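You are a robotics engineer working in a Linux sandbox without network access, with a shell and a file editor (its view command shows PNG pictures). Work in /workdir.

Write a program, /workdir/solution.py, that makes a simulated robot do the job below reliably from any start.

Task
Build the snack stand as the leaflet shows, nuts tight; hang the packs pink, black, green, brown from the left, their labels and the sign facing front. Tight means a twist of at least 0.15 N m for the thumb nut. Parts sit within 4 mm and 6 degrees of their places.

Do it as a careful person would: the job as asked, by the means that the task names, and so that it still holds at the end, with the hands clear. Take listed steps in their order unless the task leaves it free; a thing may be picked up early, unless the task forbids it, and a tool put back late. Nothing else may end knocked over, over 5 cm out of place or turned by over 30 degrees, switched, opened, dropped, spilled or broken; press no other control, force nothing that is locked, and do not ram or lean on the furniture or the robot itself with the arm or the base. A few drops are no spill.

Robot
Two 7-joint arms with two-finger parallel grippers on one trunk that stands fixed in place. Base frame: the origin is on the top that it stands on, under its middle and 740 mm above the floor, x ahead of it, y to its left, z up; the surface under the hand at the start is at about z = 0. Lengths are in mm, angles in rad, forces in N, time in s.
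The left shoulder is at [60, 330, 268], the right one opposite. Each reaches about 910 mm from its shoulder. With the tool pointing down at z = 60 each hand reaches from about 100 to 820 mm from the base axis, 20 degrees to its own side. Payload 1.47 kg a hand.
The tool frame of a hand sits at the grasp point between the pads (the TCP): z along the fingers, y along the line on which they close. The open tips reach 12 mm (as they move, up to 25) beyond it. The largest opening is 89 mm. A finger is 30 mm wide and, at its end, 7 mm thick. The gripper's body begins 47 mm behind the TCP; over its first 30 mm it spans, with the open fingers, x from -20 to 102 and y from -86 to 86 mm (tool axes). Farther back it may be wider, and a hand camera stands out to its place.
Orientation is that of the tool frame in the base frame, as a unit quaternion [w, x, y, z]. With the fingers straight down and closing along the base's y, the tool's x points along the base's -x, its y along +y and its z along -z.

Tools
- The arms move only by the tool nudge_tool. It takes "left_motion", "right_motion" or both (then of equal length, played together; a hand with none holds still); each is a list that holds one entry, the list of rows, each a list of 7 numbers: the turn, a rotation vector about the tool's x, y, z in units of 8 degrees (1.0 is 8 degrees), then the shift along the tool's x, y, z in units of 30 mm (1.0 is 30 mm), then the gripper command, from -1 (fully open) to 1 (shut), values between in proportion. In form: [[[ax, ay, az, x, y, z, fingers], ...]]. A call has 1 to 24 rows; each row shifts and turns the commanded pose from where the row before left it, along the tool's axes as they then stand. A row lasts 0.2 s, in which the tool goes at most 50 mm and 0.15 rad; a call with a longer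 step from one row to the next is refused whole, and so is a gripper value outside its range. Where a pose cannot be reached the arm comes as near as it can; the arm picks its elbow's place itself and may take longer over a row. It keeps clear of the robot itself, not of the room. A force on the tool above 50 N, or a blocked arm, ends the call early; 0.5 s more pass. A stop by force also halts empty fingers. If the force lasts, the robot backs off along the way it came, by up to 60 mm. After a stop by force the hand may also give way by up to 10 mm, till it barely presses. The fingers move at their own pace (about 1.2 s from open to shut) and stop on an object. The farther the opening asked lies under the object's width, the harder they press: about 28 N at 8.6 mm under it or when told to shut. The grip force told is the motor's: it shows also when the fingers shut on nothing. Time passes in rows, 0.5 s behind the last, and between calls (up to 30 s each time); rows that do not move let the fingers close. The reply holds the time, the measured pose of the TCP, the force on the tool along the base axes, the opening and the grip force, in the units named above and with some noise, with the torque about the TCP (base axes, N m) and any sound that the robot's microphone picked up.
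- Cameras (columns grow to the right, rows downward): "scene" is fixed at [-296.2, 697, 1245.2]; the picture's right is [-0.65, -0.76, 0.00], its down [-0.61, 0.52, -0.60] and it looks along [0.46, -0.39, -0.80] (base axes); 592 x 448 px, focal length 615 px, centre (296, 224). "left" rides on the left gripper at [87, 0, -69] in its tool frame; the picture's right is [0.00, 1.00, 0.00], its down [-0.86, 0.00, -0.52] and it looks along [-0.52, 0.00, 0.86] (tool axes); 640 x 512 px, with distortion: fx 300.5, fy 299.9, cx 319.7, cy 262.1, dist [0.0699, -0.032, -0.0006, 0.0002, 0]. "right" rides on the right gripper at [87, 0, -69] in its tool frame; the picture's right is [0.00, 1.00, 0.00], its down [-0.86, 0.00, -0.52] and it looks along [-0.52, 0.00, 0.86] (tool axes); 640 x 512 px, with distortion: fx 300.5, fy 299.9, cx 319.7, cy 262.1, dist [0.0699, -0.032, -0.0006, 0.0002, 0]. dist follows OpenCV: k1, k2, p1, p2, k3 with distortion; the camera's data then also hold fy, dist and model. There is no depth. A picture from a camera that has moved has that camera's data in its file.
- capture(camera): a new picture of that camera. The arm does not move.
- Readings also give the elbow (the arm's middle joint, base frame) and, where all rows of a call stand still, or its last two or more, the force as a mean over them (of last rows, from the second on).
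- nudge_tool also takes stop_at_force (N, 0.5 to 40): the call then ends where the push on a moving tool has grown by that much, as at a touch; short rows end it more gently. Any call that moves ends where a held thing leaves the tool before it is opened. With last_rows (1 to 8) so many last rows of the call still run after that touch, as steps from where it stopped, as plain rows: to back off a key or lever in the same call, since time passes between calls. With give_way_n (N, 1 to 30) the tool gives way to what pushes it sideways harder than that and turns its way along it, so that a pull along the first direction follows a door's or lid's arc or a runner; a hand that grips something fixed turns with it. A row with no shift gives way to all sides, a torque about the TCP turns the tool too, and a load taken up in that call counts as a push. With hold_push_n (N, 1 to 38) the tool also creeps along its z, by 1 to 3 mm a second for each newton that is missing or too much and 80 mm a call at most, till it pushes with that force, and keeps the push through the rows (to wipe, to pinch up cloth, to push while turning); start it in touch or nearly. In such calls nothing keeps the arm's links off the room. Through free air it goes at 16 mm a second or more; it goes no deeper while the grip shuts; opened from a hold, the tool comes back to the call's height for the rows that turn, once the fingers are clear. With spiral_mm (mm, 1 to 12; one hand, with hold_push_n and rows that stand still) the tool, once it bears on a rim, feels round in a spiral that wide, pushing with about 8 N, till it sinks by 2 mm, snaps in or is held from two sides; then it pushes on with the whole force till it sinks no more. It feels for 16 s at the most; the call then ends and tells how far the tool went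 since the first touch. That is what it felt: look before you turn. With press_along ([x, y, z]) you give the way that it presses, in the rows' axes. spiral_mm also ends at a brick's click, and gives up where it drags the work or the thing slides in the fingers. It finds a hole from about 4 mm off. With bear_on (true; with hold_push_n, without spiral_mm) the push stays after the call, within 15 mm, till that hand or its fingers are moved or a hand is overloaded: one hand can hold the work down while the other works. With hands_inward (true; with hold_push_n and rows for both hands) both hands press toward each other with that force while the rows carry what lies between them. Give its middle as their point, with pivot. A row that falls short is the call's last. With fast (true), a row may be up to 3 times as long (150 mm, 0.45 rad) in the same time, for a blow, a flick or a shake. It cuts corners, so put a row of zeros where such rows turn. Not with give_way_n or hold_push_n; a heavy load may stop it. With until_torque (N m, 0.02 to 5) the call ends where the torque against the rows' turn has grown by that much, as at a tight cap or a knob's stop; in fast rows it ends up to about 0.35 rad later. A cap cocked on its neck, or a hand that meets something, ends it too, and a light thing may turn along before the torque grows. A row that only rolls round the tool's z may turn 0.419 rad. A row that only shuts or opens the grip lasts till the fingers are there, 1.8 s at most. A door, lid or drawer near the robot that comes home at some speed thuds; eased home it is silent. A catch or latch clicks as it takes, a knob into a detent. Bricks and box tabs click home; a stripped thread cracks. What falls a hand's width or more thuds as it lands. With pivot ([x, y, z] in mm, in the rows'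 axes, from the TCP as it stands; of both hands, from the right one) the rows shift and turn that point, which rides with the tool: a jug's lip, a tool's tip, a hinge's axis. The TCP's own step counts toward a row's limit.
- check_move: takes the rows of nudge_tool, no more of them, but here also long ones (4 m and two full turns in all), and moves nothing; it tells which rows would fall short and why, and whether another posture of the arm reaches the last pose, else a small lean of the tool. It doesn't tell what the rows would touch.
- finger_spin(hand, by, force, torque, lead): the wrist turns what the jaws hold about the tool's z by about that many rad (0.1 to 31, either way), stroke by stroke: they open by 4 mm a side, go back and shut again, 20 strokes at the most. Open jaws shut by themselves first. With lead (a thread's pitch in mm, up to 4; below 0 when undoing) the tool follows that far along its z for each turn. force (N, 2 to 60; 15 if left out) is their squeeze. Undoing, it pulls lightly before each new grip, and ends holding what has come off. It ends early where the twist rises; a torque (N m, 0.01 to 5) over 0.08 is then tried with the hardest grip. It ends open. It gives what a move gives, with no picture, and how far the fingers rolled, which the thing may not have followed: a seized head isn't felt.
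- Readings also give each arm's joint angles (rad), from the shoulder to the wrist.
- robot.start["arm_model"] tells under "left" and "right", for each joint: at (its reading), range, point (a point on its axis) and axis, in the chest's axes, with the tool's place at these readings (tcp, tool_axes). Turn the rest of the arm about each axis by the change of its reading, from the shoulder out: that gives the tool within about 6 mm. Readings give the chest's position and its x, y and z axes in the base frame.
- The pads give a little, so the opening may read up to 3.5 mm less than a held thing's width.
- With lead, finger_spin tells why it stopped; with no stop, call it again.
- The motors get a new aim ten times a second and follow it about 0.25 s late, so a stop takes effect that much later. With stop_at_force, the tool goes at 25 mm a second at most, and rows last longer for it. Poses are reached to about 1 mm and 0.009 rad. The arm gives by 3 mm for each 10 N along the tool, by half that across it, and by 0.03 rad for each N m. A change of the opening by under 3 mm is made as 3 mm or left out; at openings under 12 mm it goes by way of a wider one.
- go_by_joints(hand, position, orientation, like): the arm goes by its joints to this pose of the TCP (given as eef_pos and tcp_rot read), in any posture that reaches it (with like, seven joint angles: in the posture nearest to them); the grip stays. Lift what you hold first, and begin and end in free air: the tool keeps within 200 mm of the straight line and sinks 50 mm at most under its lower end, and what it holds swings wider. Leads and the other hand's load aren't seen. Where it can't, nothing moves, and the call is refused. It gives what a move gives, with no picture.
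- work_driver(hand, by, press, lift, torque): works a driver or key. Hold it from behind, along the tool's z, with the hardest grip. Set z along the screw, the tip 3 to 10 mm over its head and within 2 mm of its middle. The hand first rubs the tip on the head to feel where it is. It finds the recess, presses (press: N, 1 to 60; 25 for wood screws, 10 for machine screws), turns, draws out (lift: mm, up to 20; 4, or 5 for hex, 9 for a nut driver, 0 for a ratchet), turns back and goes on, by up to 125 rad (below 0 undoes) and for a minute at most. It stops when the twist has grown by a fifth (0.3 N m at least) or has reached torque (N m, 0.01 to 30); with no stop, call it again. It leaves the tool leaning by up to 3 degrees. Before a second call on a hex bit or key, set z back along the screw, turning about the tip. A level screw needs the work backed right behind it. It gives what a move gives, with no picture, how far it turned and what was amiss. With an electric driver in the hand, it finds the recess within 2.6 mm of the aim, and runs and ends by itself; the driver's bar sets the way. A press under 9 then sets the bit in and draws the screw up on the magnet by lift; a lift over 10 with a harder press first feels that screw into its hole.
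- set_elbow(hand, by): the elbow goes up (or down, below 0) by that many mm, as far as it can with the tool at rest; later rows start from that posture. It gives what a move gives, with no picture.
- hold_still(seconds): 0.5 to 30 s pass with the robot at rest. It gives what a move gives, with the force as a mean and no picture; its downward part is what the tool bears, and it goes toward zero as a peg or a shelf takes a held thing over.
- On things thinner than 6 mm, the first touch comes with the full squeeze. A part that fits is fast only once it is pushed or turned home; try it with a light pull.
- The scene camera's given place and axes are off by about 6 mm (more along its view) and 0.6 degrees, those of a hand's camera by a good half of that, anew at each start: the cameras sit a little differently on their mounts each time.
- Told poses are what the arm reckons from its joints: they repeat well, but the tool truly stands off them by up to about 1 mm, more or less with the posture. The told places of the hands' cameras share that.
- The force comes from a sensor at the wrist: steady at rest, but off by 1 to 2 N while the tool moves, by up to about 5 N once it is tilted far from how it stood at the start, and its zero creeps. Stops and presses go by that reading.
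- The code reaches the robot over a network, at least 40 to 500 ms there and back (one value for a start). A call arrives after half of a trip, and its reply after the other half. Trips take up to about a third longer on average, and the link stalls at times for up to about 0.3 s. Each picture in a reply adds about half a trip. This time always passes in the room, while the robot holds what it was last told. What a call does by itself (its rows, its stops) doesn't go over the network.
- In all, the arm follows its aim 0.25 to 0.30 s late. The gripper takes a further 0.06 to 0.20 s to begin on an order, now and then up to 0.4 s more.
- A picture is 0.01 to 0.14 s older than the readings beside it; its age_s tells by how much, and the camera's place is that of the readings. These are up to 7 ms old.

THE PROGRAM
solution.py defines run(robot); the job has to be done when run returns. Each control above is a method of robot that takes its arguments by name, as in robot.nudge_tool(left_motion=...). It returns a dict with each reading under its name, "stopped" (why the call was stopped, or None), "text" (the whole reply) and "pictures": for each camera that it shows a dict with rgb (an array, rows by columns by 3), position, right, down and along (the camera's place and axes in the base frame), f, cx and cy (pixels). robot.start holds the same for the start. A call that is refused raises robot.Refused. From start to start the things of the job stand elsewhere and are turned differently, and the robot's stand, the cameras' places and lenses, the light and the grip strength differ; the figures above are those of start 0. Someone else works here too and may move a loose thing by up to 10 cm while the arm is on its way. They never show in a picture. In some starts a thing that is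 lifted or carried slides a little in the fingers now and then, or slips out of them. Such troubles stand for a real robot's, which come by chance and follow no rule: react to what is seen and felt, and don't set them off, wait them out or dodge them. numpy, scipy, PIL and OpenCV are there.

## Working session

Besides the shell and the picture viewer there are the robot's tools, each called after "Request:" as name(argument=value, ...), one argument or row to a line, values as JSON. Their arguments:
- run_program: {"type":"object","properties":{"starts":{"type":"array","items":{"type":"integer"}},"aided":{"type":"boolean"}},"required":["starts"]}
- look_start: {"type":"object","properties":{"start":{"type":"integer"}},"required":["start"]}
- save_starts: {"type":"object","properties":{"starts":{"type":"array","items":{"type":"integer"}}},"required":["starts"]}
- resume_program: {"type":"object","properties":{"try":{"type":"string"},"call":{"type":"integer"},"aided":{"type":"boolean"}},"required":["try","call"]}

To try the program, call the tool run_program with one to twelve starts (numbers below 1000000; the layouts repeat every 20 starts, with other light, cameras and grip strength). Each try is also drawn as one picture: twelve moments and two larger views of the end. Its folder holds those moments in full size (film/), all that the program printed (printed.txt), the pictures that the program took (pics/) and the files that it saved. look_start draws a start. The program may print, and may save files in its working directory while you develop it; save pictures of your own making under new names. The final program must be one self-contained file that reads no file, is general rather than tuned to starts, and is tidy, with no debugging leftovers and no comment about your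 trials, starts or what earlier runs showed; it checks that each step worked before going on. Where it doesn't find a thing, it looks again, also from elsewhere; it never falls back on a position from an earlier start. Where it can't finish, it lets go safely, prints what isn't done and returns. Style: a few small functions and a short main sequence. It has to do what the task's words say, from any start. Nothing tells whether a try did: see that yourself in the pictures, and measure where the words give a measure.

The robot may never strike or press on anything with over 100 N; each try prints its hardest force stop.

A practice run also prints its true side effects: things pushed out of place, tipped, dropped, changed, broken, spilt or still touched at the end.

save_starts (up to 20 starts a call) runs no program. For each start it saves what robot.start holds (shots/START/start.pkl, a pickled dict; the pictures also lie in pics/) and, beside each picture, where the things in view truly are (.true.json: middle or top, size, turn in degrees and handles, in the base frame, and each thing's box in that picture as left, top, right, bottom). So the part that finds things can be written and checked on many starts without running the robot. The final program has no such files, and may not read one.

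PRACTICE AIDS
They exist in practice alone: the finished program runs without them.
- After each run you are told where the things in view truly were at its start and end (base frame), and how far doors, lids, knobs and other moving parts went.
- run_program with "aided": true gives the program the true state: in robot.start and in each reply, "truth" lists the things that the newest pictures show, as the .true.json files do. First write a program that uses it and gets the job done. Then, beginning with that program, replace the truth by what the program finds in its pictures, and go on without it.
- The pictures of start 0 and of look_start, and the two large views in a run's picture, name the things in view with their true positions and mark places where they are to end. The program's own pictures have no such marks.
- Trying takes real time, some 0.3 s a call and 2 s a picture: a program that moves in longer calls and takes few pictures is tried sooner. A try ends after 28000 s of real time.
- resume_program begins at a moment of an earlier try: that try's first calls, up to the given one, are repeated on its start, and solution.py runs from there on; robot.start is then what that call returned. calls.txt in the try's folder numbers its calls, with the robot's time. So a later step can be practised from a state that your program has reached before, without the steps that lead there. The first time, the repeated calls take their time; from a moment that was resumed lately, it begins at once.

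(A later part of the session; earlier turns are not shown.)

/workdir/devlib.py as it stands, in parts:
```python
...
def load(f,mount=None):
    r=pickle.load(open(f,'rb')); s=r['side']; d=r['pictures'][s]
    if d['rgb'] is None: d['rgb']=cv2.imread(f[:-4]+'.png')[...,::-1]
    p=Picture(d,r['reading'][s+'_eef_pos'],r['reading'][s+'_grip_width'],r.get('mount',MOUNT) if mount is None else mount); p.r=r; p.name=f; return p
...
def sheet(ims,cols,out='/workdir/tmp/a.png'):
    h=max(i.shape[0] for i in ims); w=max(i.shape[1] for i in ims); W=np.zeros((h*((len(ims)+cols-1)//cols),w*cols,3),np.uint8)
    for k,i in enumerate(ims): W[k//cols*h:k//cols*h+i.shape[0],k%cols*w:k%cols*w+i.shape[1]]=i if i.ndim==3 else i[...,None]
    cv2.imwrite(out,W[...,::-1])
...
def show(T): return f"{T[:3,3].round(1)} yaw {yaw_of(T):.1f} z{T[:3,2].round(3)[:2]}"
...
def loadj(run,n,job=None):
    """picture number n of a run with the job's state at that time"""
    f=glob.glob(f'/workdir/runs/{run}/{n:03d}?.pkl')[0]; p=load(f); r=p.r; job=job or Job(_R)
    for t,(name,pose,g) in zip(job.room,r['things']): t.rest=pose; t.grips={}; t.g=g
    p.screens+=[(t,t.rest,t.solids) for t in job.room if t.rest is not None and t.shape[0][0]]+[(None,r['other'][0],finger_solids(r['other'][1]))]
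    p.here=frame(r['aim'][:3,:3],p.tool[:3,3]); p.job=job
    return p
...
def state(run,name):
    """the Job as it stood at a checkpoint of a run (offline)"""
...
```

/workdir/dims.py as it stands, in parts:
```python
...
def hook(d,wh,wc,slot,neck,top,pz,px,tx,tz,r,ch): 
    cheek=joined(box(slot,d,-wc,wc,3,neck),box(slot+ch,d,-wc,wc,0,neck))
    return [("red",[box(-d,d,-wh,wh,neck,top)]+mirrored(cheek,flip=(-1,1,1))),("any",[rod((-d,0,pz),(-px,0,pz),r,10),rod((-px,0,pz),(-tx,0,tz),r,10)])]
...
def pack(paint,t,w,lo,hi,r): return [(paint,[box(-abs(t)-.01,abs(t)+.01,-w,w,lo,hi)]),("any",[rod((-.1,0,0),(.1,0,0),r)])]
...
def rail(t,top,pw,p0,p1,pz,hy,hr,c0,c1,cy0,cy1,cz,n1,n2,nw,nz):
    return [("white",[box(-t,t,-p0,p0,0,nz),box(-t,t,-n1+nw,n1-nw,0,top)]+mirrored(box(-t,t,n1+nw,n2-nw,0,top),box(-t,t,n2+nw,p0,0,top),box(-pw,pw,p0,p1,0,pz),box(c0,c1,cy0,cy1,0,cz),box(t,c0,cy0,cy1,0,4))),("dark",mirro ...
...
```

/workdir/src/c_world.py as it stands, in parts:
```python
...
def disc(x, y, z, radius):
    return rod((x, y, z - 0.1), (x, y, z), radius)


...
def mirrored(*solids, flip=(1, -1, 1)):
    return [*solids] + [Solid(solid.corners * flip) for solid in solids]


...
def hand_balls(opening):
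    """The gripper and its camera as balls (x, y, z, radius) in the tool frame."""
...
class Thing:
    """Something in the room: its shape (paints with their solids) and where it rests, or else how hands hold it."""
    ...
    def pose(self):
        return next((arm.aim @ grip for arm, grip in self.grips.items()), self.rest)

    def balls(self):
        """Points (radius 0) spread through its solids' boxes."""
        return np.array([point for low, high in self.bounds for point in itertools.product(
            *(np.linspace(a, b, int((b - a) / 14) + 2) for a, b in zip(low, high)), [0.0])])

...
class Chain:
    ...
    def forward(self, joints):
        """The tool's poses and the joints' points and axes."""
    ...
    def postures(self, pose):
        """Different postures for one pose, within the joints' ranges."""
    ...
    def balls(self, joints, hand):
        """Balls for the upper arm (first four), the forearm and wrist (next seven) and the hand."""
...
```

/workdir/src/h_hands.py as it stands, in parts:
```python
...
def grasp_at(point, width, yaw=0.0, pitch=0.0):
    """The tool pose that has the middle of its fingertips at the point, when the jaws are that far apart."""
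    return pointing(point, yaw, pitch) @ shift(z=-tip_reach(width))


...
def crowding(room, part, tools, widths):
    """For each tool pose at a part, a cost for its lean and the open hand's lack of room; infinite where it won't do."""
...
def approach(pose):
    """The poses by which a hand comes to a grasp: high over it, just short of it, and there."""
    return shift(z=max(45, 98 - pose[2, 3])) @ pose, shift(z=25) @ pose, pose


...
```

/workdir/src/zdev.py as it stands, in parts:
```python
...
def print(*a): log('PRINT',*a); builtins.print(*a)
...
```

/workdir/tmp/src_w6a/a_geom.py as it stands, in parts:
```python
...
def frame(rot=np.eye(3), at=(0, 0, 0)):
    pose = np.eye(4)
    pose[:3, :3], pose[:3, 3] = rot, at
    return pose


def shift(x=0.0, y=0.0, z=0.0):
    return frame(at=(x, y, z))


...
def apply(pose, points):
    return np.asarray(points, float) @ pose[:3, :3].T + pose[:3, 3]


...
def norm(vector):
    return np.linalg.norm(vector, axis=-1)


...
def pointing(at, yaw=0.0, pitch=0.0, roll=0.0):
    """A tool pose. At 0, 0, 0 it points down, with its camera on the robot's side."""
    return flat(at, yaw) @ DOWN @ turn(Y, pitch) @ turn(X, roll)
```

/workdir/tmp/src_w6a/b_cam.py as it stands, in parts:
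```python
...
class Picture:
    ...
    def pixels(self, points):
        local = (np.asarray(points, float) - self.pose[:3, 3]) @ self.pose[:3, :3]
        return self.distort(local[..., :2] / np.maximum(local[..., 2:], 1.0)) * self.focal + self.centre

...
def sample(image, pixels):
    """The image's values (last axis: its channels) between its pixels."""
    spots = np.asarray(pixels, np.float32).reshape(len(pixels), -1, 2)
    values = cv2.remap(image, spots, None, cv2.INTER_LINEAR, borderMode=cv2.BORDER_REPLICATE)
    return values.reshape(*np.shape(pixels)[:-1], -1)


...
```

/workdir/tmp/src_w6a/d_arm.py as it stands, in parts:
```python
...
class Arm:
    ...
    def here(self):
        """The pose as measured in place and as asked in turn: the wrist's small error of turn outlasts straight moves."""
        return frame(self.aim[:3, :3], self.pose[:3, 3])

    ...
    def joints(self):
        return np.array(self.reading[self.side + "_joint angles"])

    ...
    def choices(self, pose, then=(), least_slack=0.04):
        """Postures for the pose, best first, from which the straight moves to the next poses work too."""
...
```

View /workdir/tmp/a.png

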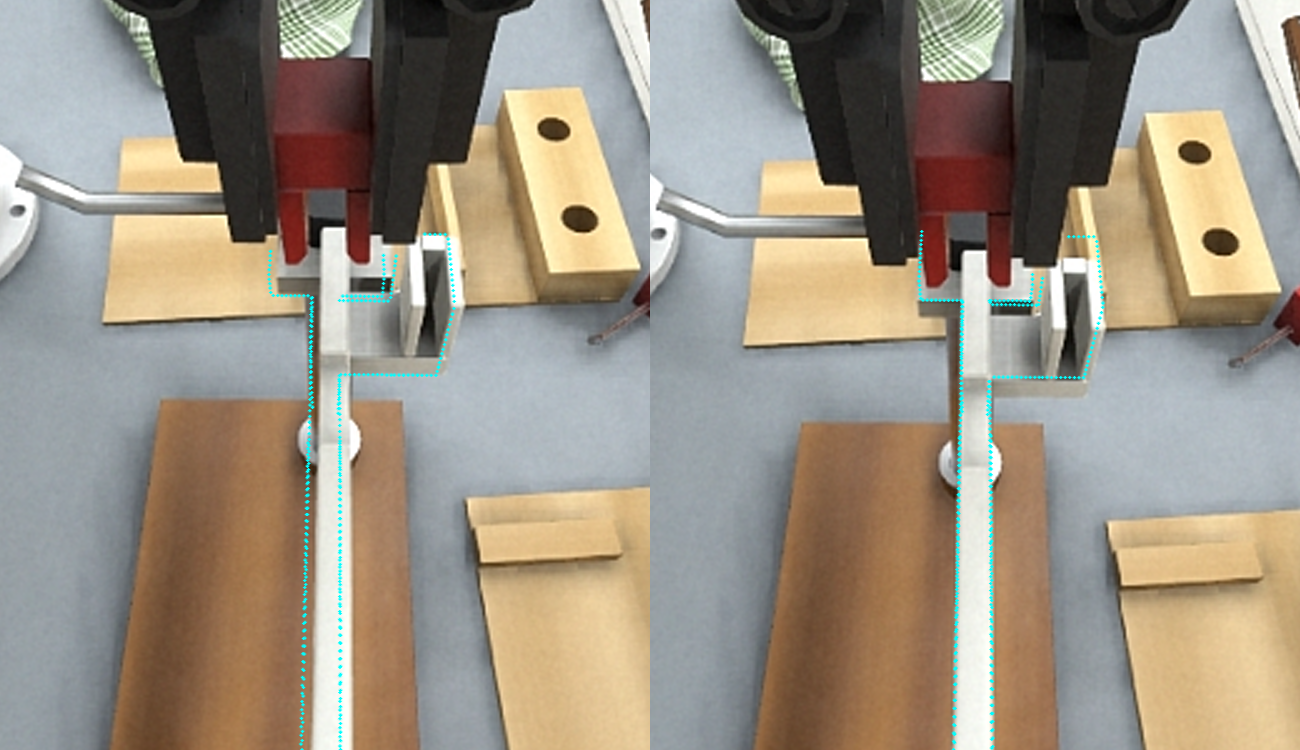

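```bash
cd /workdir && cat > tmp/railbench.py <<'E'
from devlib import *
import re
cases=[]
for d in sorted(glob.glob('runs/032_*')+glob.glob('runs/031_*')):
    last=None
    for l in open(d+'/log.txt'):
        m=re.search(r'picture (\d+)',l)
        if m: last=int(m.group(1))
        if 'rail check' in l and '177.' in l[:45]: cases.append((os.path.basename(d),last))
cases=[c for c in cases if '154' not in c[0]][::1]
P=[]
for run,n in cases:
    p=loadj(run,n); t=[t for t in p.r['truth'] if 'notched' in t['name']]
    if t and not p.job.rail.g: P.append((p,t[0]))
print(len(P))
bar=[box(-2.9, 2.9, -170, 170, 0, 22), box(-2.9, 2.9, -34, 34, 0, 28)] + mirrored(
    box(-2.9, 2.9, 52, 120, 0, 28), box(-2.9, 2.9, 138, 170, 0, 28), box(-13.8, 13.8, 170, 205.8, 0, 8),
    box(15.4, 25.7, 148, 166, 0, 30), box(2.9, 15.4, 148, 166, 0, 8))
def lid(s): 
    lo,hi=s.corners.min(0),s.corners.max(0); return box(lo[0],hi[0],lo[1],hi[1],hi[2],hi[2]+0.1)
holes=("dark", mirrored(disc(0, 190, 8.1, 3.4)))
tops=[lid(s) for s in bar[1:]]
V={'now':RAIL,'any':[("any",bar),holes],'white+tops':[("white",bar),("light",tops),holes],'any+tops':[("any",bar),("light",tops),holes],'tops':[(None,bar),("light",tops),holes],'any+anytops':[("any",bar),("any",tops),holes]}
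rng=np.random.default_rng(0); D=[(rng.uniform(-3,3),rng.uniform(-2.5,2.5)) for _ in range(3)]
for name,shape in V.items():
    if len(sys.argv)>1 and name not in sys.argv[1:]: continue
    th=Thing('rail',shape); E=[];S=[];SP=[]
    for p,t in P:
        R=p.job.rail.rest; T=frame(R[:3,:3],np.r_[t['centre'][:2],R[2,3]])@shift(-6)
        at=(0,np.clip(apply(inv(T),p.pose[:3,3])[1],-160,160),20)
        es=[]
        for dx,dy in D:
            F,sc=fit(th,T@shift(dx,dy),[p],STANDING,reaches=(10,6,4,2.5,2)); es.append(apply(inv(T)@F,at)-at); S.append(sc)
        E+=es; SP.append(np.ptp(es,axis=0))
    E=np.array(E); SP=np.array(SP)
    print(name,'mean',E.mean(0),'sd',E.std(0),'>2.5:',(np.abs(E)>2.5).sum(0),'of',len(E),'spread>0.7',(SP>0.7).sum(0),'score',np.percentile(S,[0,10,50]))
E
export OMP_NUM_THREADS=1; (./py tmp/railbench.py now any white+tops & ./py tmp/railbench.py any+tops tops any+anytops; wait)
```

```text
39
now mean [0.15 0.1  0.02] sd [0.81 1.49 0.11] >2.5: [ 1 12  0] of 117 spread>0.7 [ 4 12  0] score [0.5  0.73 0.81]
any mean [0.1  0.13 0.03] sd [0.85 1.42 0.13] >2.5: [2 9 0] of 117 spread>0.7 [ 7 17  0] score [0.44 0.75 0.87]
white+tops mean [ 0.2   0.21 -0.06] sd [0.57 0.77 0.27] >2.5: [0 0 0] of 117 spread>0.7 [3 5 0] score [0.51 0.74 0.81]
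39
any+tops mean [ 0.2   0.24 -0.05] sd [0.57 0.76 0.28] >2.5: [0 0 0] of 117 spread>0.7 [4 4 0] score [0.56 0.79 0.85]
tops mean [ 0.15  0.25 -0.04] sd [0.48 0.74 0.21] >2.5: [0 0 0] of 117 spread>0.7 [0 3 0] score [0.66 0.74 0.79]
any+anytops mean [-0.03  0.19 -0.04] sd [0.97 0.84 0.29] >2.5: [3 2 0] of 117 spread>0.7 [11 10  0] score [0.37 0.62 0.87]
```

```bash
cd /workdir && cat > tmp/railbench2.py <<'E'
from devlib import *
import re
cases=[]
for d in sorted(glob.glob('runs/032_*')+glob.glob('runs/029_*')):
    last=None
    if '154' in d: continue
    for l in open(d+'/log.txt'):
        m=re.search(r'picture (\d+)',l)
        if m: last=int(m.group(1))
        if 'rail check' in l and re.search(r' 1[34]\.\d? ?\]',l[:45]): cases.append((os.path.basename(d),last,'rest'))
        if 'rail in hand' in l: cases.append((os.path.basename(d),last,'hand'))
P=[]
for run,n,k in cases:
    p=loadj(run,n); t=[t for t in p.r['truth'] if 'notched' in t['name']]
    if t: P.append((p,t[0],k))
bar=[box(-2.9, 2.9, -170, 170, 0, 22), box(-2.9, 2.9, -34, 34, 0, 28)] + mirrored(
    box(-2.9, 2.9, 52, 120, 0, 28), box(-2.9, 2.9, 138, 170, 0, 28), box(-13.8, 13.8, 170, 205.8, 0, 8),
    box(15.4, 25.7, 148, 166, 0, 30), box(2.9, 15.4, 148, 166, 0, 8))
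def lid(s): 
    lo,hi=s.corners.min(0),s.corners.max(0); return box(lo[0],hi[0],lo[1],hi[1],hi[2],hi[2]+0.1)
holes=("dark", mirrored(disc(0, 190, 8.1, 3.4)))
tops=[lid(s) for s in bar[1:]]
V={'now':RAIL,'white+tops':[("white",bar),("light",tops),holes],'tops':[(None,bar),("light",tops),holes],'light+tops':[("light",bar),("light",tops),holes]}
rng=np.random.default_rng(0); D=[(rng.uniform(-2,2),rng.uniform(-2,2),rng.uniform(-1,1)) for _ in range(3)]
kind=sys.argv[1]
for name,shape in V.items():
    th=Thing('rail',shape); E=[];S=[];SP=[]
    for p,t,k in P:
        if k!=kind: continue
        R=p.job.rail.rest; T=frame(R[:3,:3],t['centre'])@shift(-6,0,-15)
        at=(0,np.clip(apply(inv(T),p.pose[:3,3])[1],-190,190),8)
        es=[]
        for dx,dy,dz in D:
            if k=='rest': F,sc=fit(th,T@shift(dx,dy),[p],(3,3,0.5,0.3,2,1),reaches=(10,6,4,2.5,2))
            else:
                g=p.job.rail.g[p.r['side']]; F,sc=fit(th,p.here@g@shift(0,dy,dz),[p],IN_HAND,inv(g),(5,3,2,2))
            es.append(apply(inv(T)@F,at)-at); S.append(sc)
        E+=es; SP.append(np.ptp(es,axis=0))
    E=np.array(E); SP=np.array(SP)
    print(kind,name,'mean',E.mean(0),'sd',E.std(0),'>2.5:',(np.abs(E)>2.5).sum(0),'of',len(E),'spread>0.5',(SP>0.5).sum(0),'score',np.percentile(S,[0,10,50]))
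E
export OMP_NUM_THREADS=1; (./py tmp/railbench2.py rest & ./py tmp/railbench2.py hand; wait)
```

```text
rest now mean [-0.07  0.04 -0.08] sd [0.64 0.53 0.31] >2.5: [0 0 0] of 72 spread>0.5 [0 0 1] score [0.79 0.8  0.83]
rest white+tops mean [-0.07  0.07 -0.17] sd [0.64 0.57 0.39] >2.5: [0 0 0] of 72 spread>0.5 [0 0 0] score [0.78 0.79 0.85]
rest tops mean [-0.05  0.08 -0.09] sd [0.64 0.59 0.37] >2.5: [0 0 0] of 72 spread>0.5 [0 0 0] score [0.73 0.76 0.87]
rest light+tops mean [-0.07  0.07 -0.15] sd [0.65 0.57 0.39] >2.5: [0 0 0] of 72 spread>0.5 [0 0 0] score [0.77 0.78 0.84]
hand now mean [-0.13  0.02 -0.4 ] sd [0.66 0.65 0.99] >2.5: [0 0 3] of 72 spread>0.5 [0 1 0] score [0.65 0.67 0.73]
hand white+tops mean [-0.13  0.03 -0.33] sd [0.66 0.65 0.99] >2.5: [0 0 3] of 72 spread>0.5 [0 0 0] score [0.66 0.68 0.73]
hand tops mean [-0.13  0.08 -0.15] sd [0.66 0.61 0.97] >2.5: [0 0 3] of 72 spread>0.5 [0 3 0] score [0.62 0.67 0.7 ]
hand light+tops mean [-0.13  0.03 -0.35] sd [0.66 0.65 0.99] >2.5: [0 0 3] of 72 spread>0.5 [0 0 0] score [0.65 0.68 0.72]
```

```bash
cd /workdir && for s in 148 151; do W=165 ./lg 032_start$s "step 11" 24 | grep -v -E "round up" | cut -c1-150; done; W=165 ./lg 032_start149 "step 14" 24 | cut -c1-150; for s in 148 149 151; do grep -E "(base|pack) spot" runs/032_start$s/log.txt | head -5 | cut -c1-100; done
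```

```text
-- step 11 set_pack
 #365 l go_by t881.9 p[337.9 -79.6 458.9] y-102.6 z[0.082 0.048] w24.5/0 F[0. 0. -0.4] [1.1 0.2 -0. 1.1 -0.1 1.8 2.3] 
 #366 l go_by t883.1 p[281. 170.2 597.5] y-111.9 z[0.071 0.041] w24.5/0 F[0.4 0.7 -0.4] [0.9 -0.3 -0.1 1.2 -0.1 2.2 1.9] 
 #367 l go_by t884.6 p[159.8 330.4 600.2] y-120.0 z[0.003 -0.001] w24.5/0 F[-0.2 0.3 -0.4] [1. -0.7 -0.2 1.3 -0.2 2.5 1.7] 
PRINT pink pack: there is no room to grasp the pink pack
 #368 l nudge1 t886.9 p[159.9 329.4 600.2] y-120.0 z[0.001 0.003] w88.7/0 F[-0.2 0.2 -0.3] M[-0.03 -0.01 0.03] 
 #369 l go_by t892.1 p[365.3 214.6 379.3] y45.3 z[-0.195 -0.195] w88.7/0 F[0.3 0. 0.1] [0.3 -0.4 -0.1 2. 0.2 1.7 -2.1] 
 #370 picture 370l
 #371 l go_by t895.1 p[271.8 306.4 379.] y154.8 z[0.254 -0.118] w88.7/0 F[0.4 0.2 -0.3] [0. -1.1 -0. 2.5 0.1 1.5 -0.4] 
 #372 picture 372l
 #373 l go_by t899.3 p[357. 232.1 379.8] y-65.0 z[-0.118 0.249] w88.7/0 F[-0.2 0.2 -0.6] [0.4 -0.4 0.1 1.9 -0.2 1.8 2.4] 
 #374 picture 374l
 #375 l go_by t901.7 p[159.9 329.9 599.7] y-120.0 z[0.005 -0.001] w88.7/0 F[0.1 0.4 -0.4] [0.2 -0.7 -0. 1.3 -0. 2.4 1.2] 
 #376 r nudge1 t903.3 p[160.2 -329.8 599.8] y120.1 z[-0.001 -0.002] w88.7/0 F[0.1 -0.5 -0.5] M[0.07 0.04 0.01] 
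 #377 r go_by t904.4 p[108.9 -334.2 572.3] y121.0 z[-0.001 -0.002] w88.7/0 F[0. -0.6 -0.5] [-0. -0.8 -0. 1.5 -0. 2.5 1.] 
 #378 r go_by t907.5 p[325.7 -212.8 504.9] y-101.9 z[-0.129 -0.198] w88.7/0 F[-0.1 -0.6 -0.5] [0.1 -0.3 0.3 1.5 -0.1 2.1 -1.] 
 #379 r go_by t909.5 p[352.1 -142.8 403.6] y-35.6 z[-0.187 -0.155] w88.4/0 F[-0.1 -0.7 -0.3] [-0.1 -0.2 0.6 1.7 0.1 1.9 -2.1] 
 #380 r go_by t910.5 p[364.9 -90.3 419.6] y-17.8 z[-0.207 -0.124] w88.7/0 F[-0.4 -0.6 -0.1] [-0.1 -0.1 0.7 1.5 0.1 1.9 -2.2] 
 #381 r go_by t911.9 p[388.1 -32.8 378.9] y25.4 z[-0.25 -0.117] w88.7/0 F[0. -0.6 -0.5] [0. 0.2 0.8 1.4 -0. 1.9 -2.8] 
 #382 picture 382r
 #383 r go_by t913.9 p[356.7 -339.1 379.5] y-64.8 z[-0.116 0.257] w88.7/0 F[-0.2 -0.6 -0.6] [-0.1 -0.5 -0.1 2. 0.2 1.7 -2.2] 
 #384 picture 384r
 #385 r go_by t917.2 p[291.9 -246.9 379.7] y-155.0 z[0.254 0.119] w88.4/0 F[0. -0.7 -0.5] [0.3 -1. -0. 2.4 0. 1.4 -0.1] 
 #386 picture 386r
-- step 11 set_pack
 #355 l go_by t931.6 p[380.2 142.6 479.] y140.3 z[0.238 0.547] w24.1/0 F[-0.6 -1.2 -1.5] [0.3 -0.2 0.6 1.6 -0.5 1.9 -0.1] 
 #356 l go_by t934.0 p[159.7 330.2 600.3] y-119.9 z[0.004 0.] w24.1/0 F[0.2 -0.6 0.] [-0. -0.6 0. 1.3 0. 2.4 1.] 
 #357 r nudge1 t935.4 p[160. -330.1 600.1] y120.0 z[-0.001 0.003] w19.5/0 F[-1.4 0.3 -0.9] M[-0.05 -0.21 0.01] 
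 #358 r go_by t939.9 p[329.9 -418.2 198.2] y-98.8 z[0. 0.006] w19.5/0 F[-1.4 0.2 -0.6] [-0.3 -0.6 0. 2.7 0. 1.1 -1.7] 
 #359 picture 359r
 * pink pack check [332.8 -393.2 135.9] y-8.4 z[0.001 -0.005] 0.87 [-0.626 0.038 -0.023 -0.023 0.183 0.009]
 #360 r nudge5 t942.0 p[329.6 -418. 178.2] y-98.8 z[-0.001 0.004] w19.5/0 F[-1.3 0.4 -0.8] M[-0.07 -0.19 0.02] saf6 
 #361 r nudge9 t944.5 p[329. -417.6 152.8] y-98.8 z[-0.001 0.004] w19.5/0 F[-1.5 0.1 -0.8] M[-0.03 -0.22 0.02] saf6 
 #362 r nudge1 t946.1 p[329. -417.6 152.9] y-98.2 z[-0.001 0.004] w2.0/22 F[-1.4 0.2 -0.8] M[-0.03 -0.21 0.01] 
 #363 r nudge17 t950.2 p[329.4 -418.6 318.2] y-98.6 z[-0.006 0.01] w2.0/22 F[-1.4 0.2 -1.2] M[-0.05 -0.21 0.01] 
PRINT pink pack: there is no free way for the pink pack
 #364 r nudge12 t953.4 p[329.4 -418.9 362.] y-98.6 z[-0.003 0.01] w2.0/22 F[-1.5 0.2 -1.1] M[-0.06 -0.21 0.01] saf12 
PRINT pink pack: there is no free way for the pink pack
 #365 r nudge12 t956.6 p[329.7 -419.2 407.] y-98.5 z[-0.003 0.01] w2.0/22 F[-1.4 0.3 -1.] M[-0.07 -0.2 0.01] saf12 
PRINT pink pack: there is no free way for the pink pack
 #366 r nudge12 t959.8 p[330.1 -419.9 451.3] y-98.5 z[-0.006 0.01] w2.0/22 F[-1.4 0.2 -0.9] M[-0.06 -0.21 0.01] saf12 
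 #367 r go_by t961.8 p[329.3 -417.3 213.2] y-98.8 z[-0.002 0.006] w2.0/22 F[-1.5 0.1 -0.9] [-0.3 -0.7 -0. 2.7 -0. 1.1 -1.7] 
 #368 picture 368r
 * pink pack in hand [332.9 -393.2 194.7] y-8.7 z[-0.017 0.028] 0.77 [-0.201 -0.437 0.398 -1.349 -1.723 0.261]
 #369 r nudge1 t963.1 p[329.5 -417.6 213.4] y-98.0 z[-0.022 0.037] w2.0/22 F[-1.4 0.2 -0.8] M[-0.04 -0.2 0.01] 
 #370 r nudge23 t968.8 p[330.3 -418.1 153.3] y-98.0 z[-0.022 0.034] w2.0/22 F[-1.5 0.5 0.1] M[-0.05 -0.18 0.01] saf3 stopped in row 23 (right hand): F
 #371 r nudge1 t970.0 p[330.3 -418.1 153.2] y-98.0 z[-0.022 0.034] w13.9/0 F[-1.4 0.4 -0.6] M[-0.07 -0.2 0.01] 
 #372 r nudge5 t971.8 p[329.8 -417.7 213.] y-98.0 z[-0.022 0.034] w13.9/0 F[-1.6 0.3 -0.9] M[-0.05 -0.24 0.01] 
-- step 14 set_pack
 #468 l go_by t1113.3 p[311.9 -3.9 424.7] y-150.2 z[-0.544 -0.315] w14.0/0 F[0.6 -0.7 -0.1] [0.4 -0. 0.2 1.6 0.6 1.9 1.2] 
 #469 l go_by t1115.5 p[284.2 158.7 504.2] y-139.4 z[-0.219 -0.184] w14.0/0 F[0.3 0.2 0.1] [0.2 -0.4 0.2 1.6 0.3 2.1 1.1] 
 #470 l go_by t1116.6 p[204. 267.3 569.7] y-126.9 z[-0.046 -0.052] w14.0/0 F[0.1 0.6 0.] [-0. -0.6 0.1 1.5 0.2 2.3 1.1] 
 #471 l go_by t1117.7 p[159.6 329.3 600.2] y-120.0 z[-0.002 -0.001] w14.0/0 F[-0.4 0.5 -0.2] [-0. -0.6 0. 1.3 0. 2.5 1.] 
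 #472 r nudge1 t1119.0 p[239.7 -92.9 258.2] y-90.5 z[-0.017 -0.011] w20.0/0 F[0.4 -0.2 -0.6] M[0.03 0.07 0.] 
 #473 r go_by t1122.7 p[273.2 -328.8 258.3] y80.9 z[-0.029 0.009] w20.0/0 F[0.7 0.2 -0.5] [-0. -0.9 0. 2.7 0. 1.4 1.7] 
 #474 r go_by t1123.8 p[273.3 -328.8 198.7] y81.1 z[-0.03 0.011] w20.0/0 F[0.1 -0.1 -0.6] [-0. -0.9 0. 2.8 0. 1.3 1.7] 
 #475 picture 475r
 * brown pack check [268.4 -354.2 135.8] y-8.8 z[0.015 -0.006] 0.7 [-0.412 -1.039 -0.042 0.098 -0.828 0.148]
 #476 r nudge5 t1125.8 p[272.9 -328.8 178.4] y81.0 z[-0.018 0.006] w20.0/0 F[0.4 -0.1 -0.2] M[0.01 0.06 0.01] saf6 
 #477 r nudge9 t1128.3 p[272.5 -329.4 152.9] y81.0 z[-0.018 0.006] w20.0/0 F[0.2 -0.1 -0.4] M[0.01 0.04 0.01] saf6 
 #478 r nudge1 t1129.6 p[272.6 -329.4 153.] y81.1 z[-0.016 0.007] w2.0/24 F[0.3 -0.2 -0.2] M[0.02 -0.01 0.01] 
 #479 r nudge17 t1133.7 p[271.2 -329.5 318.5] y81.1 z[-0.016 0.007] w2.0/24 F[0.2 0.2 -0.8] M[-0.03 0.03 -0.01] 
PRINT brown pack: there is no free way for the brown pack
 #480 r nudge12 t1136.8 p[270.8 -329.8 362.5] y80.9 z[-0.018 0.006] w2.0/24 F[0.3 -0.2 -0.9] M[0.02 0.05 0.] saf12 
PRINT brown pack: there is no free way for the brown pack
 #481 r nudge12 t1140.0 p[270.5 -329.4 407.] y81.1 z[-0.016 0.007] w2.0/24 F[0.4 0.3 -1.] M[-0.04 0.06 0.01] saf12 
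PRINT brown pack: there is no free way for the brown pack
 #482 r nudge12 t1143.1 p[269.7 -329.8 451.1] y81.1 z[-0.016 0.007] w2.0/24 F[0.3 0.1 -0.7] M[-0.02 0.05 0.] saf12 
 * re-based [0.648 2.673 2.327 -0.107 -0.019 0.083]
 #483 r go_by t1145.2 p[273. -329.5 213.4] y81.1 z[-0.016 0.007] w2.0/24 F[0. 0.1 -0.4] [-0. -1. 0. 2.8 0. 1.3 1.7] 
 #484 picture 484r
 * brown pack in hand [268.7 -354.4 193.2] y-9.2 z[0.007 -0.04] 0.6 [0.969 -0.045 1.745 0.154 -1.952 0.356]
    * base spot 2 [ 242.5 -132.    -0. ] y-1.8 z[-0.  0.] 0.89
    * pink pack spot 1 [ 328.8 -434.8  135.5] y3.4 z[0.002 0.003] 0.83
    * black pack spot 1 [ 204.5 -441.5  136.8] y3.5 z[ 0.021 -0.005] 0.83
    * green pack spot 1 [ 390.5 -431.3  135.1] y3.4 z[0.011 0.004] 0.86
    * brown pack spot 3 [ 266.9 -438.5  135.5] y3.3 z[0.043 0.005] 0.82
    * base spot 2 [243.8 -25.3   0. ] y-1.0 z[-0. -0.] 0.88
    * pink pack spot 1 [ 330.4 -362.3  136.2] y-9.1 z[-0.011 -0.003] 0.84
    * black pack spot 1 [ 207.7 -342.9  135.6] y-9.1 z[-0.023  0.002] 0.82
    * green pack spot 1 [ 391.4 -372.2  135.7] y-8.9 z[ 0.015 -0.004] 0.86
    * brown pack spot 4 [ 268.9 -353.2  135.8] y-9.0 z[ 0.029 -0.007] 0.88
    * base spot 2 [219.6 -69.    0. ] y-1.0 z[-0. -0.] 0.88
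    * pink pack spot 1 [ 333.4 -393.4  136. ] y-8.4 z[-0.002 -0.005] 0.8
    * black pack spot 1 [ 210.8 -375.5  135.4] y-8.4 z[-0.018  0.001] 0.83
    * green pack spot 1 [ 394.5 -402.5  135.8] y-8.3 z[ 0.012 -0.005] 0.83
    * brown pack spot 2 [ 271.6 -385.2  135.6] y-8.4 z[ 0.02  -0.006] 0.82
```

```bash
cd /workdir && cat > tmp/t2.py <<'E'
from devlib import *
for run,name,k in (('032_start148','s11',0),('032_start151','s11',0),('032_start149','s14',3)):
    job=state(run,name); arm=job.right; pack=job.packs[k]; hook=job.hooks[k]
    a=job.left; P=pointing((160,330,600),-120); q=a.chain.postures(P); a.reading['left_joint angles']=q[np.abs(q[:,2]).argmin()]
    at=lambda point: frame(job.rail.rest[:3,:3],apply(hook.rest,point))
    print(run,show(pack.rest),show(hook.rest),job.side_wall.rest[1,3],show(job.sign.rest))
    costs,widths,grasps=map(np.array,zip(*pack.grasps))
    c1=crowding(job.room,pack,pack.rest@grasps,widths); c2=crowding(job.room,pack,at(HANGING)@grasps,widths)
    def R(tool): 
        a=approach(tool); return len(arm.choices(a[0],a[1:],0.06))
    for i,g in enumerate(grasps):
        if i//2%8 in(0,2,4,6):
            r=[R(pack.rest@g),R(at(HANGING)@g),R(at(HANGING)@shift(-62)@g)]
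            pack.grips={arm:inv(g)}; goal=at(THREADING[0])@shift(-22)
            n=len(arm.choices(goal@g,[goal@shift(60)@g])); pack.grips={}
            print('  side',1 if i<16 else -1,'lean',i//2%8*8,'yaw',(90,-90)[i%2],c1[i].round(1),c2[i].round(1),r,n)
E
./py tmp/t2.py
```

```text
032_start148 [ 328.8 -434.8  135.5] yaw 3.4 z[0. 0.] [272.6  -3.1 180. ] yaw -2.1 z[0.01 0.01] -632.6702880859375 [ 425.1 -114.9    4.6] yaw 0.5 z[-0.04 -0.01]
  side 1 lean 0 yaw 90 0.0 inf [14, 14, 13] 13
  side 1 lean 0 yaw -90 0.0 inf [18, 11, 14] 16
  side 1 lean 16 yaw 90 1.3 inf [17, 14, 15] 19
  side 1 lean 16 yaw -90 1.3 inf [14, 9, 9] 10
  side 1 lean 32 yaw 90 2.7 inf [20, 13, 10] 13
  side 1 lean 32 yaw -90 2.7 inf [10, 9, 9] 11
  side 1 lean 48 yaw 90 inf inf [21, 7, 6] 6
  side 1 lean 48 yaw -90 inf inf [11, 7, 8] 8
  side -1 lean 0 yaw 90 0.0 inf [13, 17, 15] 10
  side -1 lean 0 yaw -90 0.0 inf [18, 16, 12] 15
  side -1 lean 16 yaw 90 1.3 inf [12, 15, 16] 11
  side -1 lean 16 yaw -90 1.3 inf [17, 15, 18] 17
  side -1 lean 32 yaw 90 2.7 inf [0, 15, 7] 13
  side -1 lean 32 yaw -90 2.7 inf [0, 17, 11] 12
  side -1 lean 48 yaw 90 inf inf [0, 0, 0] 0
  side -1 lean 48 yaw -90 inf inf [0, 14, 0] 0
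032_start151 [ 333.4 -393.4  136. ] yaw -8.4 z[-0.   -0.01] [246.8  58.7 181.3] yaw -1.5 z[-0.03  0.  ] -584.5699768066406 [411.7 -80.3   4.9] yaw 0.6 z[-0.03 -0.  ]
  side 1 lean 0 yaw 90 0.0 inf [14, 17, 13] 0
  side 1 lean 0 yaw -90 0.0 inf [14, 10, 9] 0
  side 1 lean 16 yaw 90 1.3 inf [14, 13, 7] 0
  side 1 lean 16 yaw -90 1.3 inf [10, 8, 10] 0
  side 1 lean 32 yaw 90 2.6 inf [17, 7, 6] 0
  side 1 lean 32 yaw -90 2.6 inf [12, 9, 9] 0
  side 1 lean 48 yaw 90 4.0 inf [20, 6, 4] 0
  side 1 lean 48 yaw -90 4.0 inf [12, 7, 4] 0
  side -1 lean 0 yaw 90 0.0 0.7 [12, 16, 11] 0
  side -1 lean 0 yaw -90 0.0 0.7 [13, 11, 11] 0
  side -1 lean 16 yaw 90 1.4 2.0 [13, 15, 14] 0
  side -1 lean 16 yaw -90 1.4 2.0 [15, 13, 17] 0
  side -1 lean 32 yaw 90 2.7 inf [0, 13, 14] 0
  side -1 lean 32 yaw -90 2.7 inf [0, 15, 14] 0
  side -1 lean 48 yaw 90 inf inf [0, 0, 5] 0
  side -1 lean 48 yaw -90 inf inf [0, 18, 12] 0
032_start149 [ 268.9 -353.2  135.8] yaw -9.0 z[ 0.03 -0.01] [ 263.8 -156.8  182. ] yaw -1.8 z[-0.03  0.03] -554.1060994466145 [431.2  -5.1   4.4] yaw 1.9 z[-0.04 -0.02]
  side 1 lean 0 yaw 90 0.1 2.0 [9, 8, 7] 0
  side 1 lean 0 yaw -90 0.1 2.0 [10, 9, 7] 0
  side 1 lean 16 yaw 90 1.3 3.2 [17, 18, 11] 0
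  side 1 lean 16 yaw -90 inf 3.2 [10, 10, 12] 0
  side 1 lean 32 yaw 90 inf inf [14, 15, 12] 0
  side 1 lean 32 yaw -90 inf inf [0, 12, 9] 0
  side 1 lean 48 yaw 90 inf inf [20, 18, 17] 0
  side 1 lean 48 yaw -90 inf inf [0, 0, 10] 0
  side -1 lean 0 yaw 90 0.1 inf [9, 9, 5] 0
  side -1 lean 0 yaw -90 0.1 inf [10, 9, 7] 0
  side -1 lean 16 yaw 90 1.4 inf [10, 5, 6] 0
  side -1 lean 16 yaw -90 1.4 inf [12, 13, 8] 0
  side -1 lean 32 yaw 90 2.7 inf [0, 4, 0] 0
  side -1 lean 32 yaw -90 2.7 inf [0, 8, 0] 0
  side -1 lean 48 yaw 90 10.7 inf [0, 2, 0] 0
  side -1 lean 48 yaw -90 10.7 inf [0, 4, 0] 0
```

View /workdir/start0/pics/000_scene.png

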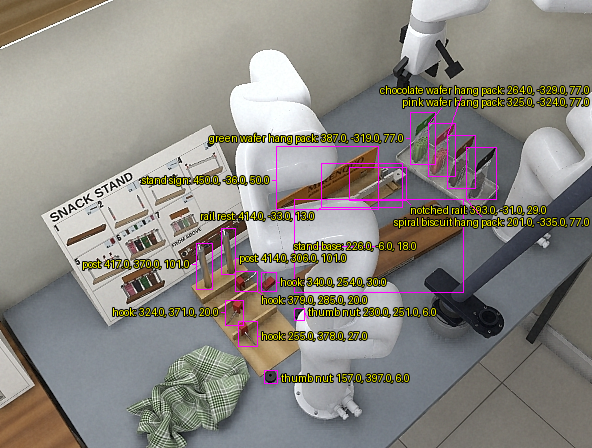

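View /workdir/runs/032_start142/film.png

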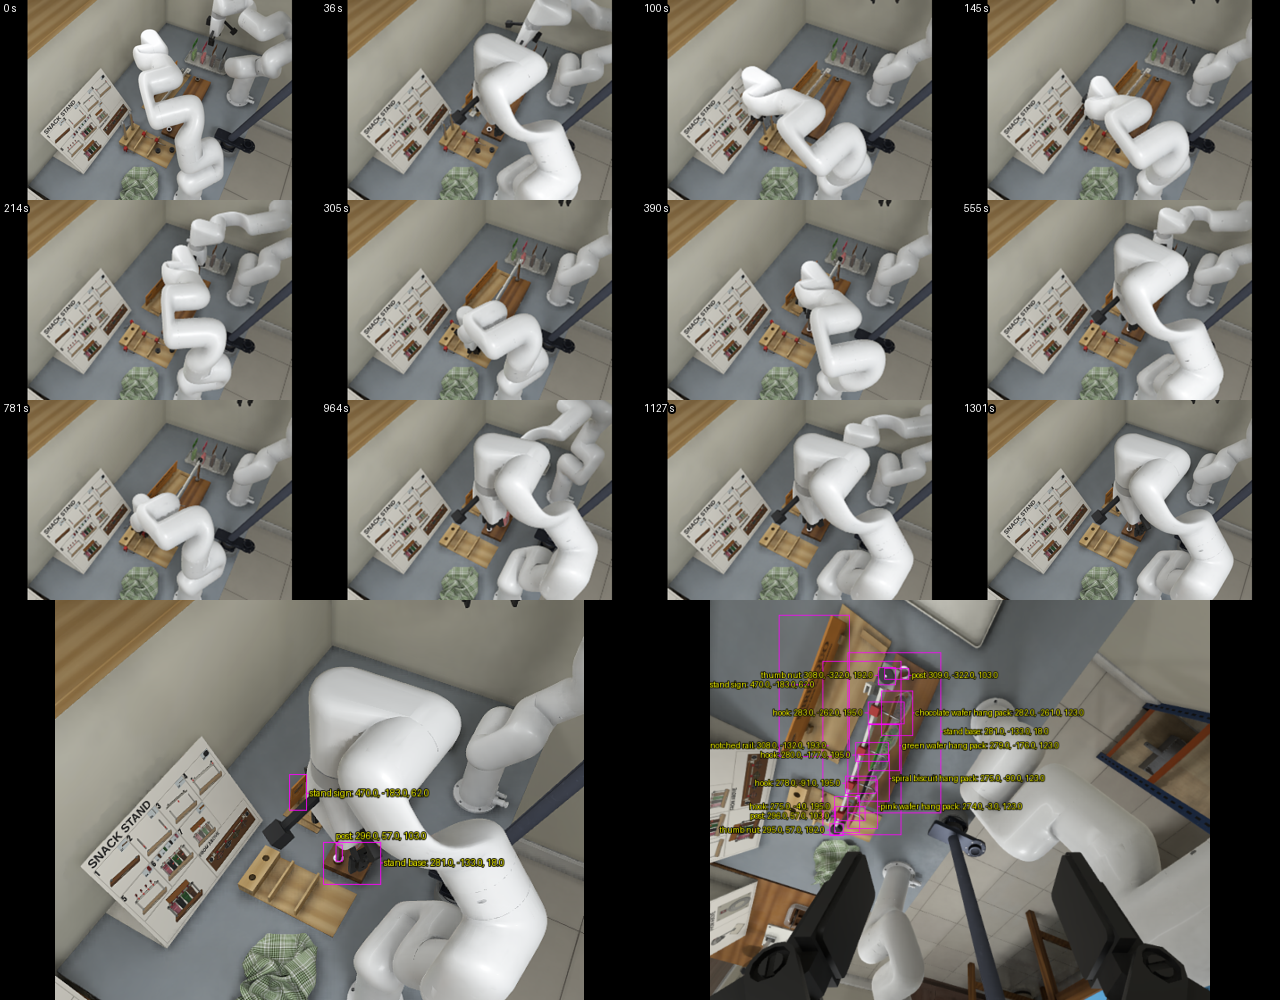

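```bash
cd /workdir && grep -l "left the tool" runs/*/log.txt; grep -n -B7 -A4 "left the tool" runs/029_start133/log.txt | cut -c1-230 | head -30; grep -n -E "^(--|==)" runs/029_start133/log.txt | head -20; for d in runs/029_* runs/03[01]_*; do echo $d $(grep -c "" $d/log.txt) $(grep "slid?" $d/log.txt | wc -l); done; grep -h "in hand" runs/032_*/log.txt | sed -E 's/.*\* (.*) in hand.*\] ([0-9.]+) \[/\1|\2 /; s/\]//' | awk -F'|' '{split($2,a," "); if (a[2]^2>6||a[4]^2>6||a[6]^2>16) print $0}'
```

```text
runs/025_start112/log.txt
runs/029_start133/log.txt
89-  #53 l nudge1 t122.3 p[422.9 292.8 299.7] y-0.1 z[ 0.156 -0.   ] w39.9/0 F[-0.2  0.6  0.2] M[-0.1  -0.02 -0.01]    
90-  #54 l go_by t123.8 p[412.7 292.5 216.1] y-0.1 z[-0.004 -0.002] w39.9/0 F[0.2 0.2 0. ] M[-0.03  0.03  0.02] [-1.  -0.7  1.   2.4  0.6  1.3  2.7]   
91-  #55 picture 055l
92-    * post check [411.9 292.8   3.6] y-0.1 z[ 0.    -0.001] 0.81 [-0.18   0.379 -0.017  0.082 -0.051  0.   ]
93-  #56 l nudge5 t126.5 p[411.8 292.5 196.5] y-0.1 z[-0.002 -0.002] w39.9/0 F[0.2 0.8 0.3] M[-0.12  0.02  0.01]  {'stop_at_force': 6}  
94-  #57 l nudge9 t129.2 p[411.4 293.1 171.3] y-0.1 z[-0.002 -0.002] w39.9/0 F[-0.1  0.6  0. ] M[-0.09  0.    0.  ]  {'stop_at_force': 6}  
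95-  #58 l nudge1 t131.2 p[411.4 293.1 171.4] y-0.1 z[-0.002 -0.002] w16.0/28 F[ 0.   0.7 -0.1] M[-0.1  -0.01  0.01]    
96:  #59 l nudge9 t133.4 p[411.7 292.4 225.4] y-0.1 z[-0.    -0.002] w5.7/27 F[ 0.   0.6 -1. ] M[-0.07 -0.01  0.02]   stopped in row 8 (left hand): the held thing left the tool; the commanded pose is now the measured one 
97-  #60 l go_by t139.9 p[ 249.3 -187.9  249.9] y0.1 z[ 0.004 -0.006] w5.7/27 F[0.4 0.7 7.5] M[-0.1  -0.04  0.  ] [ 1.2  0.3  0.   1.7 -0.   1.2 -1.9]   
98-  #61 l nudge2 t141.2 p[ 250.2 -188.5  233.4] y-0.2 z[0.006 0.002] w6.3/27 F[-0.7  3.3 23.4] M[0.72 0.08 0.01]    
99-    * re-based [ -1.172  -2.657 -17.404  -0.115  -0.344   0.229]
100-  #62 picture 062l
56:== survey after call 27 t65.0 cpu19
runs/029_start120 208 0
runs/029_start124 76 0
runs/029_start125 694 4
runs/029_start129 415 0
runs/029_start130 223 0
runs/029_start133 198 1
runs/030_start14 0
runs/031_start129 972 26
green pack|0.81  0.238  0.167  2.698 -0.993 -1.122  0.483
rail|0.2  0.736  0.231 -1.699 -0.434 -5.719  0.514grep: runs/030_start14/log.txt: No such file or directory
grep: runs/030_start14/log.txt: No such file or directory
```

```bash
cd /workdir && grep -n -B3 -A2 "left the tool" runs/025_start112/log.txt | cut -c1-200 | head -12; ls runs | tr '\n' ' '; grep -n -i -E "slip|slid|someone|moved" runs/029_start133/printed.txt runs/029_start133/calls.txt | head -5; sed -n 58,61p runs/029_start133/calls.txt | cut -c1-250
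```

```text
17-  #152 l nudge12 t284.4 p[331.  179.3 227.7] y-89.8 z[ 0.013 -0.001] w7.6/4 F[-4.9  0.  45.2] M[ 0.28  0.18 -0.03]  {'stop_at_force': 30}  
18-  #153 picture 153l
19-TRUE [('post', [331.0, 181.0, 102.0], -57.0, [5.0, 199.0]), ('thum', [336.0, 179.0, 197.0], -70.0, [190.0, 204.0])]
20:  #154 l nudge6 t286.4 p[324.1 184.5 229.2] y-89.8 z[-0.016  0.004] w6.0/0 F[-0.2  0.  -0.4] M[ 0.   -0.02 -0.02]   stopped in row 6 (left hand): the held thing left the tool; the commanded pose is
21-    * re-based [ 2.1   -2.6    0.     0.891  0.243 -0.162]
22-  #155 l nudge1 t287.6 p[324.1 184.5 229.3] y-89.8 z[-0.016  0.004] w33.6/0 F[-0.2  0.  -0.2] M[ 0.01 -0.03 -0.02]    
002_start1 003_start12 004_start5 005_start10 005_start7 006_start10 006_start12 006_start5 006_start7 007_start12 008_start12 009_start100 009_start101 009_start102 009_start103 009_start104 009_start105 009_start107 009_start108 009_start109 009_start111 009_start114 009_start117 010_start105 011_start105 012_start100 012_start101 012_start102 012_start103 012_start104 012_start109 012_start114 012_start117 013_start14 014_start112 015_start112 016_start112 017_start112 018_start112 019_start112 020_start112 021_start112 022_start112 023_start112 024_start112 025_start112 026_start112 027_start112 028_start112 029_start120 029_start124 029_start125 029_start129 029_start130 029_start133 030_start14 031_start129 032_start141 032_start142 032_start143 032_start146 032_start147 032_start148 032_start149 032_start151 032_start152 032_start154 runs/029_start133/printed.txt:1:CRASH Refused('row 1 steps farther than a row can; nothing moved')
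58 131.2 s nudge_tool
59 133.4 s nudge_tool
60 139.9 s go_by_joints
61 141.2 s nudge_tool
```

```bash
cd /workdir && cp -r src tmp/src_w7a && cat > tmp/t3.py <<'E'
from devlib import *
import re
def hgap(arm,q,w,off,r):
    tools,pts,axes=arm.chain.forward(q[None]); b=arm.chain.balls(q[None],hand_balls(w))[0][8:]
    return [ (norm(b[:,:3]-(pts[0,1]+s*off*axes[0,1]))-b[:,3]-r).min().round() for s in (1,-1)]
for d in sorted(glob.glob('runs/032_*')):
    run=os.path.basename(d)
    if not os.path.exists(d+'/state_s0.pkl'): continue
    job=state(run,'s0'); ok=[]; bad=[]
    for l in open(d+'/log.txt'):
        m=re.search(r'REFUSED go_by_joints \[.*?\] \[(.*?)\]',l)
        if m: bad.append(tuple(hgap(job.left,np.array(m.group(1).split(),float),35,75,58)))
        m=re.search(r'#\d+ ([lr]) go_by .* w([\d.]+)/.*\] \[(.*?)\]',l)
        if m: ok.append(hgap(job.left if m.group(1)=='l' else job.right,np.array(m.group(3).split(),float),float(m.group(2)),75,58))
    print(run,np.sort(np.array(ok),0)[:3].T.tolist(),[tuple(map(int,b)) for b in sorted(set(bad))])
job=state('032_start154','s2'); a=job.right; t,p,ax=a.chain.forward(a.joints[None]); print(a.joints,ax[0,1],p[0,1])
R=pointing((307.7,-15,356.2),-138.1)@inv(grasp_at((0,-95,16.5),5.8,90)); b=apply(R,job.rail.balls()[:,:3])
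for off in(-85,-45,0,45,85): print(off,norm(b-(p[0,1]+off*ax[0,1])).min())
E
./py tmp/t3.py
```

```text
032_start142 [[78.0, 79.0, 98.0], [63.0, 92.0, 108.0]] []
032_start143 [[5.0, 23.0, 49.0], [47.0, 53.0, 53.0]] []
032_start146 [[-21.0, -18.0, -17.0], [42.0, 46.0, 73.0]] []
032_start147 [[-3.0, -1.0, 5.0], [3.0, 12.0, 43.0]] [(137, 6), (137, 7)]
032_start148 [[16.0, 49.0, 54.0], [7.0, 30.0, 30.0]] [(80, -23), (81, -17), (82, -15), (86, -33), (87, -36), (117, 18), (121, 20), (122, 9), (126, 11)]
032_start149 [[5.0, 8.0, 16.0], [59.0, 59.0, 67.0]] []
032_start151 [[-2.0, 0.0, 5.0], [4.0, 5.0, 5.0]] [(124, -3), (137, 0), (140, -2), (140, 10)]
032_start152 [[17.0, 22.0, 23.0], [74.0, 80.0, 80.0]] []
032_start154 [[43.0, 43.0, 47.0], [25.0, 27.0, 27.0]] []
[-0.01 -0.65  0.    1.34  0.    2.45  1.04] [0.01 1.   0.  ] [  60.  -329.9  267.9]
-85 197.51759445214915
-45 159.6166455945513
0 118.63718288393459
45 81.98834535722553
85 59.79303823086605
```

```bash
cd /workdir && cat > tmp/t4.py <<'E'
from devlib import *
ims=[];backs=[]
G=np.dstack(np.meshgrid(np.arange(160,-160,-1.),np.arange(90,0,-1.)))
for d in sorted(glob.glob('runs/032_*')):
    run=os.path.basename(d)
    if not os.path.exists(d+'/state_s0.pkl'): continue
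    S=state(run,'s0').sign.rest; best={}
    for f in sorted(glob.glob(d+'/*[lr].pkl')):
        n=int(os.path.basename(f)[:3])
        if n>420: break
        p=load(f); e=apply(inv(S),p.pose[:3,3])-(0,0,50); px=p.pixels(apply(S,(0,0,50)))
        if (np.abs(px-(320,256))<(280,220)).all() and (apply(S,(0,0,50))-p.pose[:3,3])@p.pose[:3,2]>0:
            k='back' if e[0]>0 else 'front' if n<23 else None; v=abs(e[0])/norm(e)**2
            if k and v>best.get(k,(0,))[0]: best[k]=(v,p,e,n)
    for k,(v,p,e,n) in best.items():
        pts=apply(S,np.dstack([np.full(G.shape[:2],2.*np.sign(e[0])),G])); im=sample(p.rgb,p.pixels(pts))
        (backs if k=='back' else ims).append(im); print(run,k,n,e.round())
sheet(ims+backs,3)
E
./py tmp/t4.py
```

```text
032_start142 front 14 [-139.  117.  420.]
032_start142 back 334 [  1. 398. 185.]
032_start143 front 14 [-142.  -25.  421.]
032_start143 back 50 [  5. 381. 301.]
032_start146 front 14 [-77. -32. 417.]
032_start146 back 29 [ 21. 446. 302.]
032_start147 front 14 [-89. -38. 418.]
032_start148 front 14 [-74.  59. 419.]
032_start148 back 50 [  4. 375. 301.]
032_start149 front 14 [-86. -43. 420.]
032_start149 back 314 [ 28. 410. 188.]
032_start151 front 14 [-70.  22. 417.]
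032_start151 back 50 [ 13. 402. 303.]
032_start152 front 14 [-147.  -34.  421.]
032_start154 front 14 [-89. -29. 418.]
```

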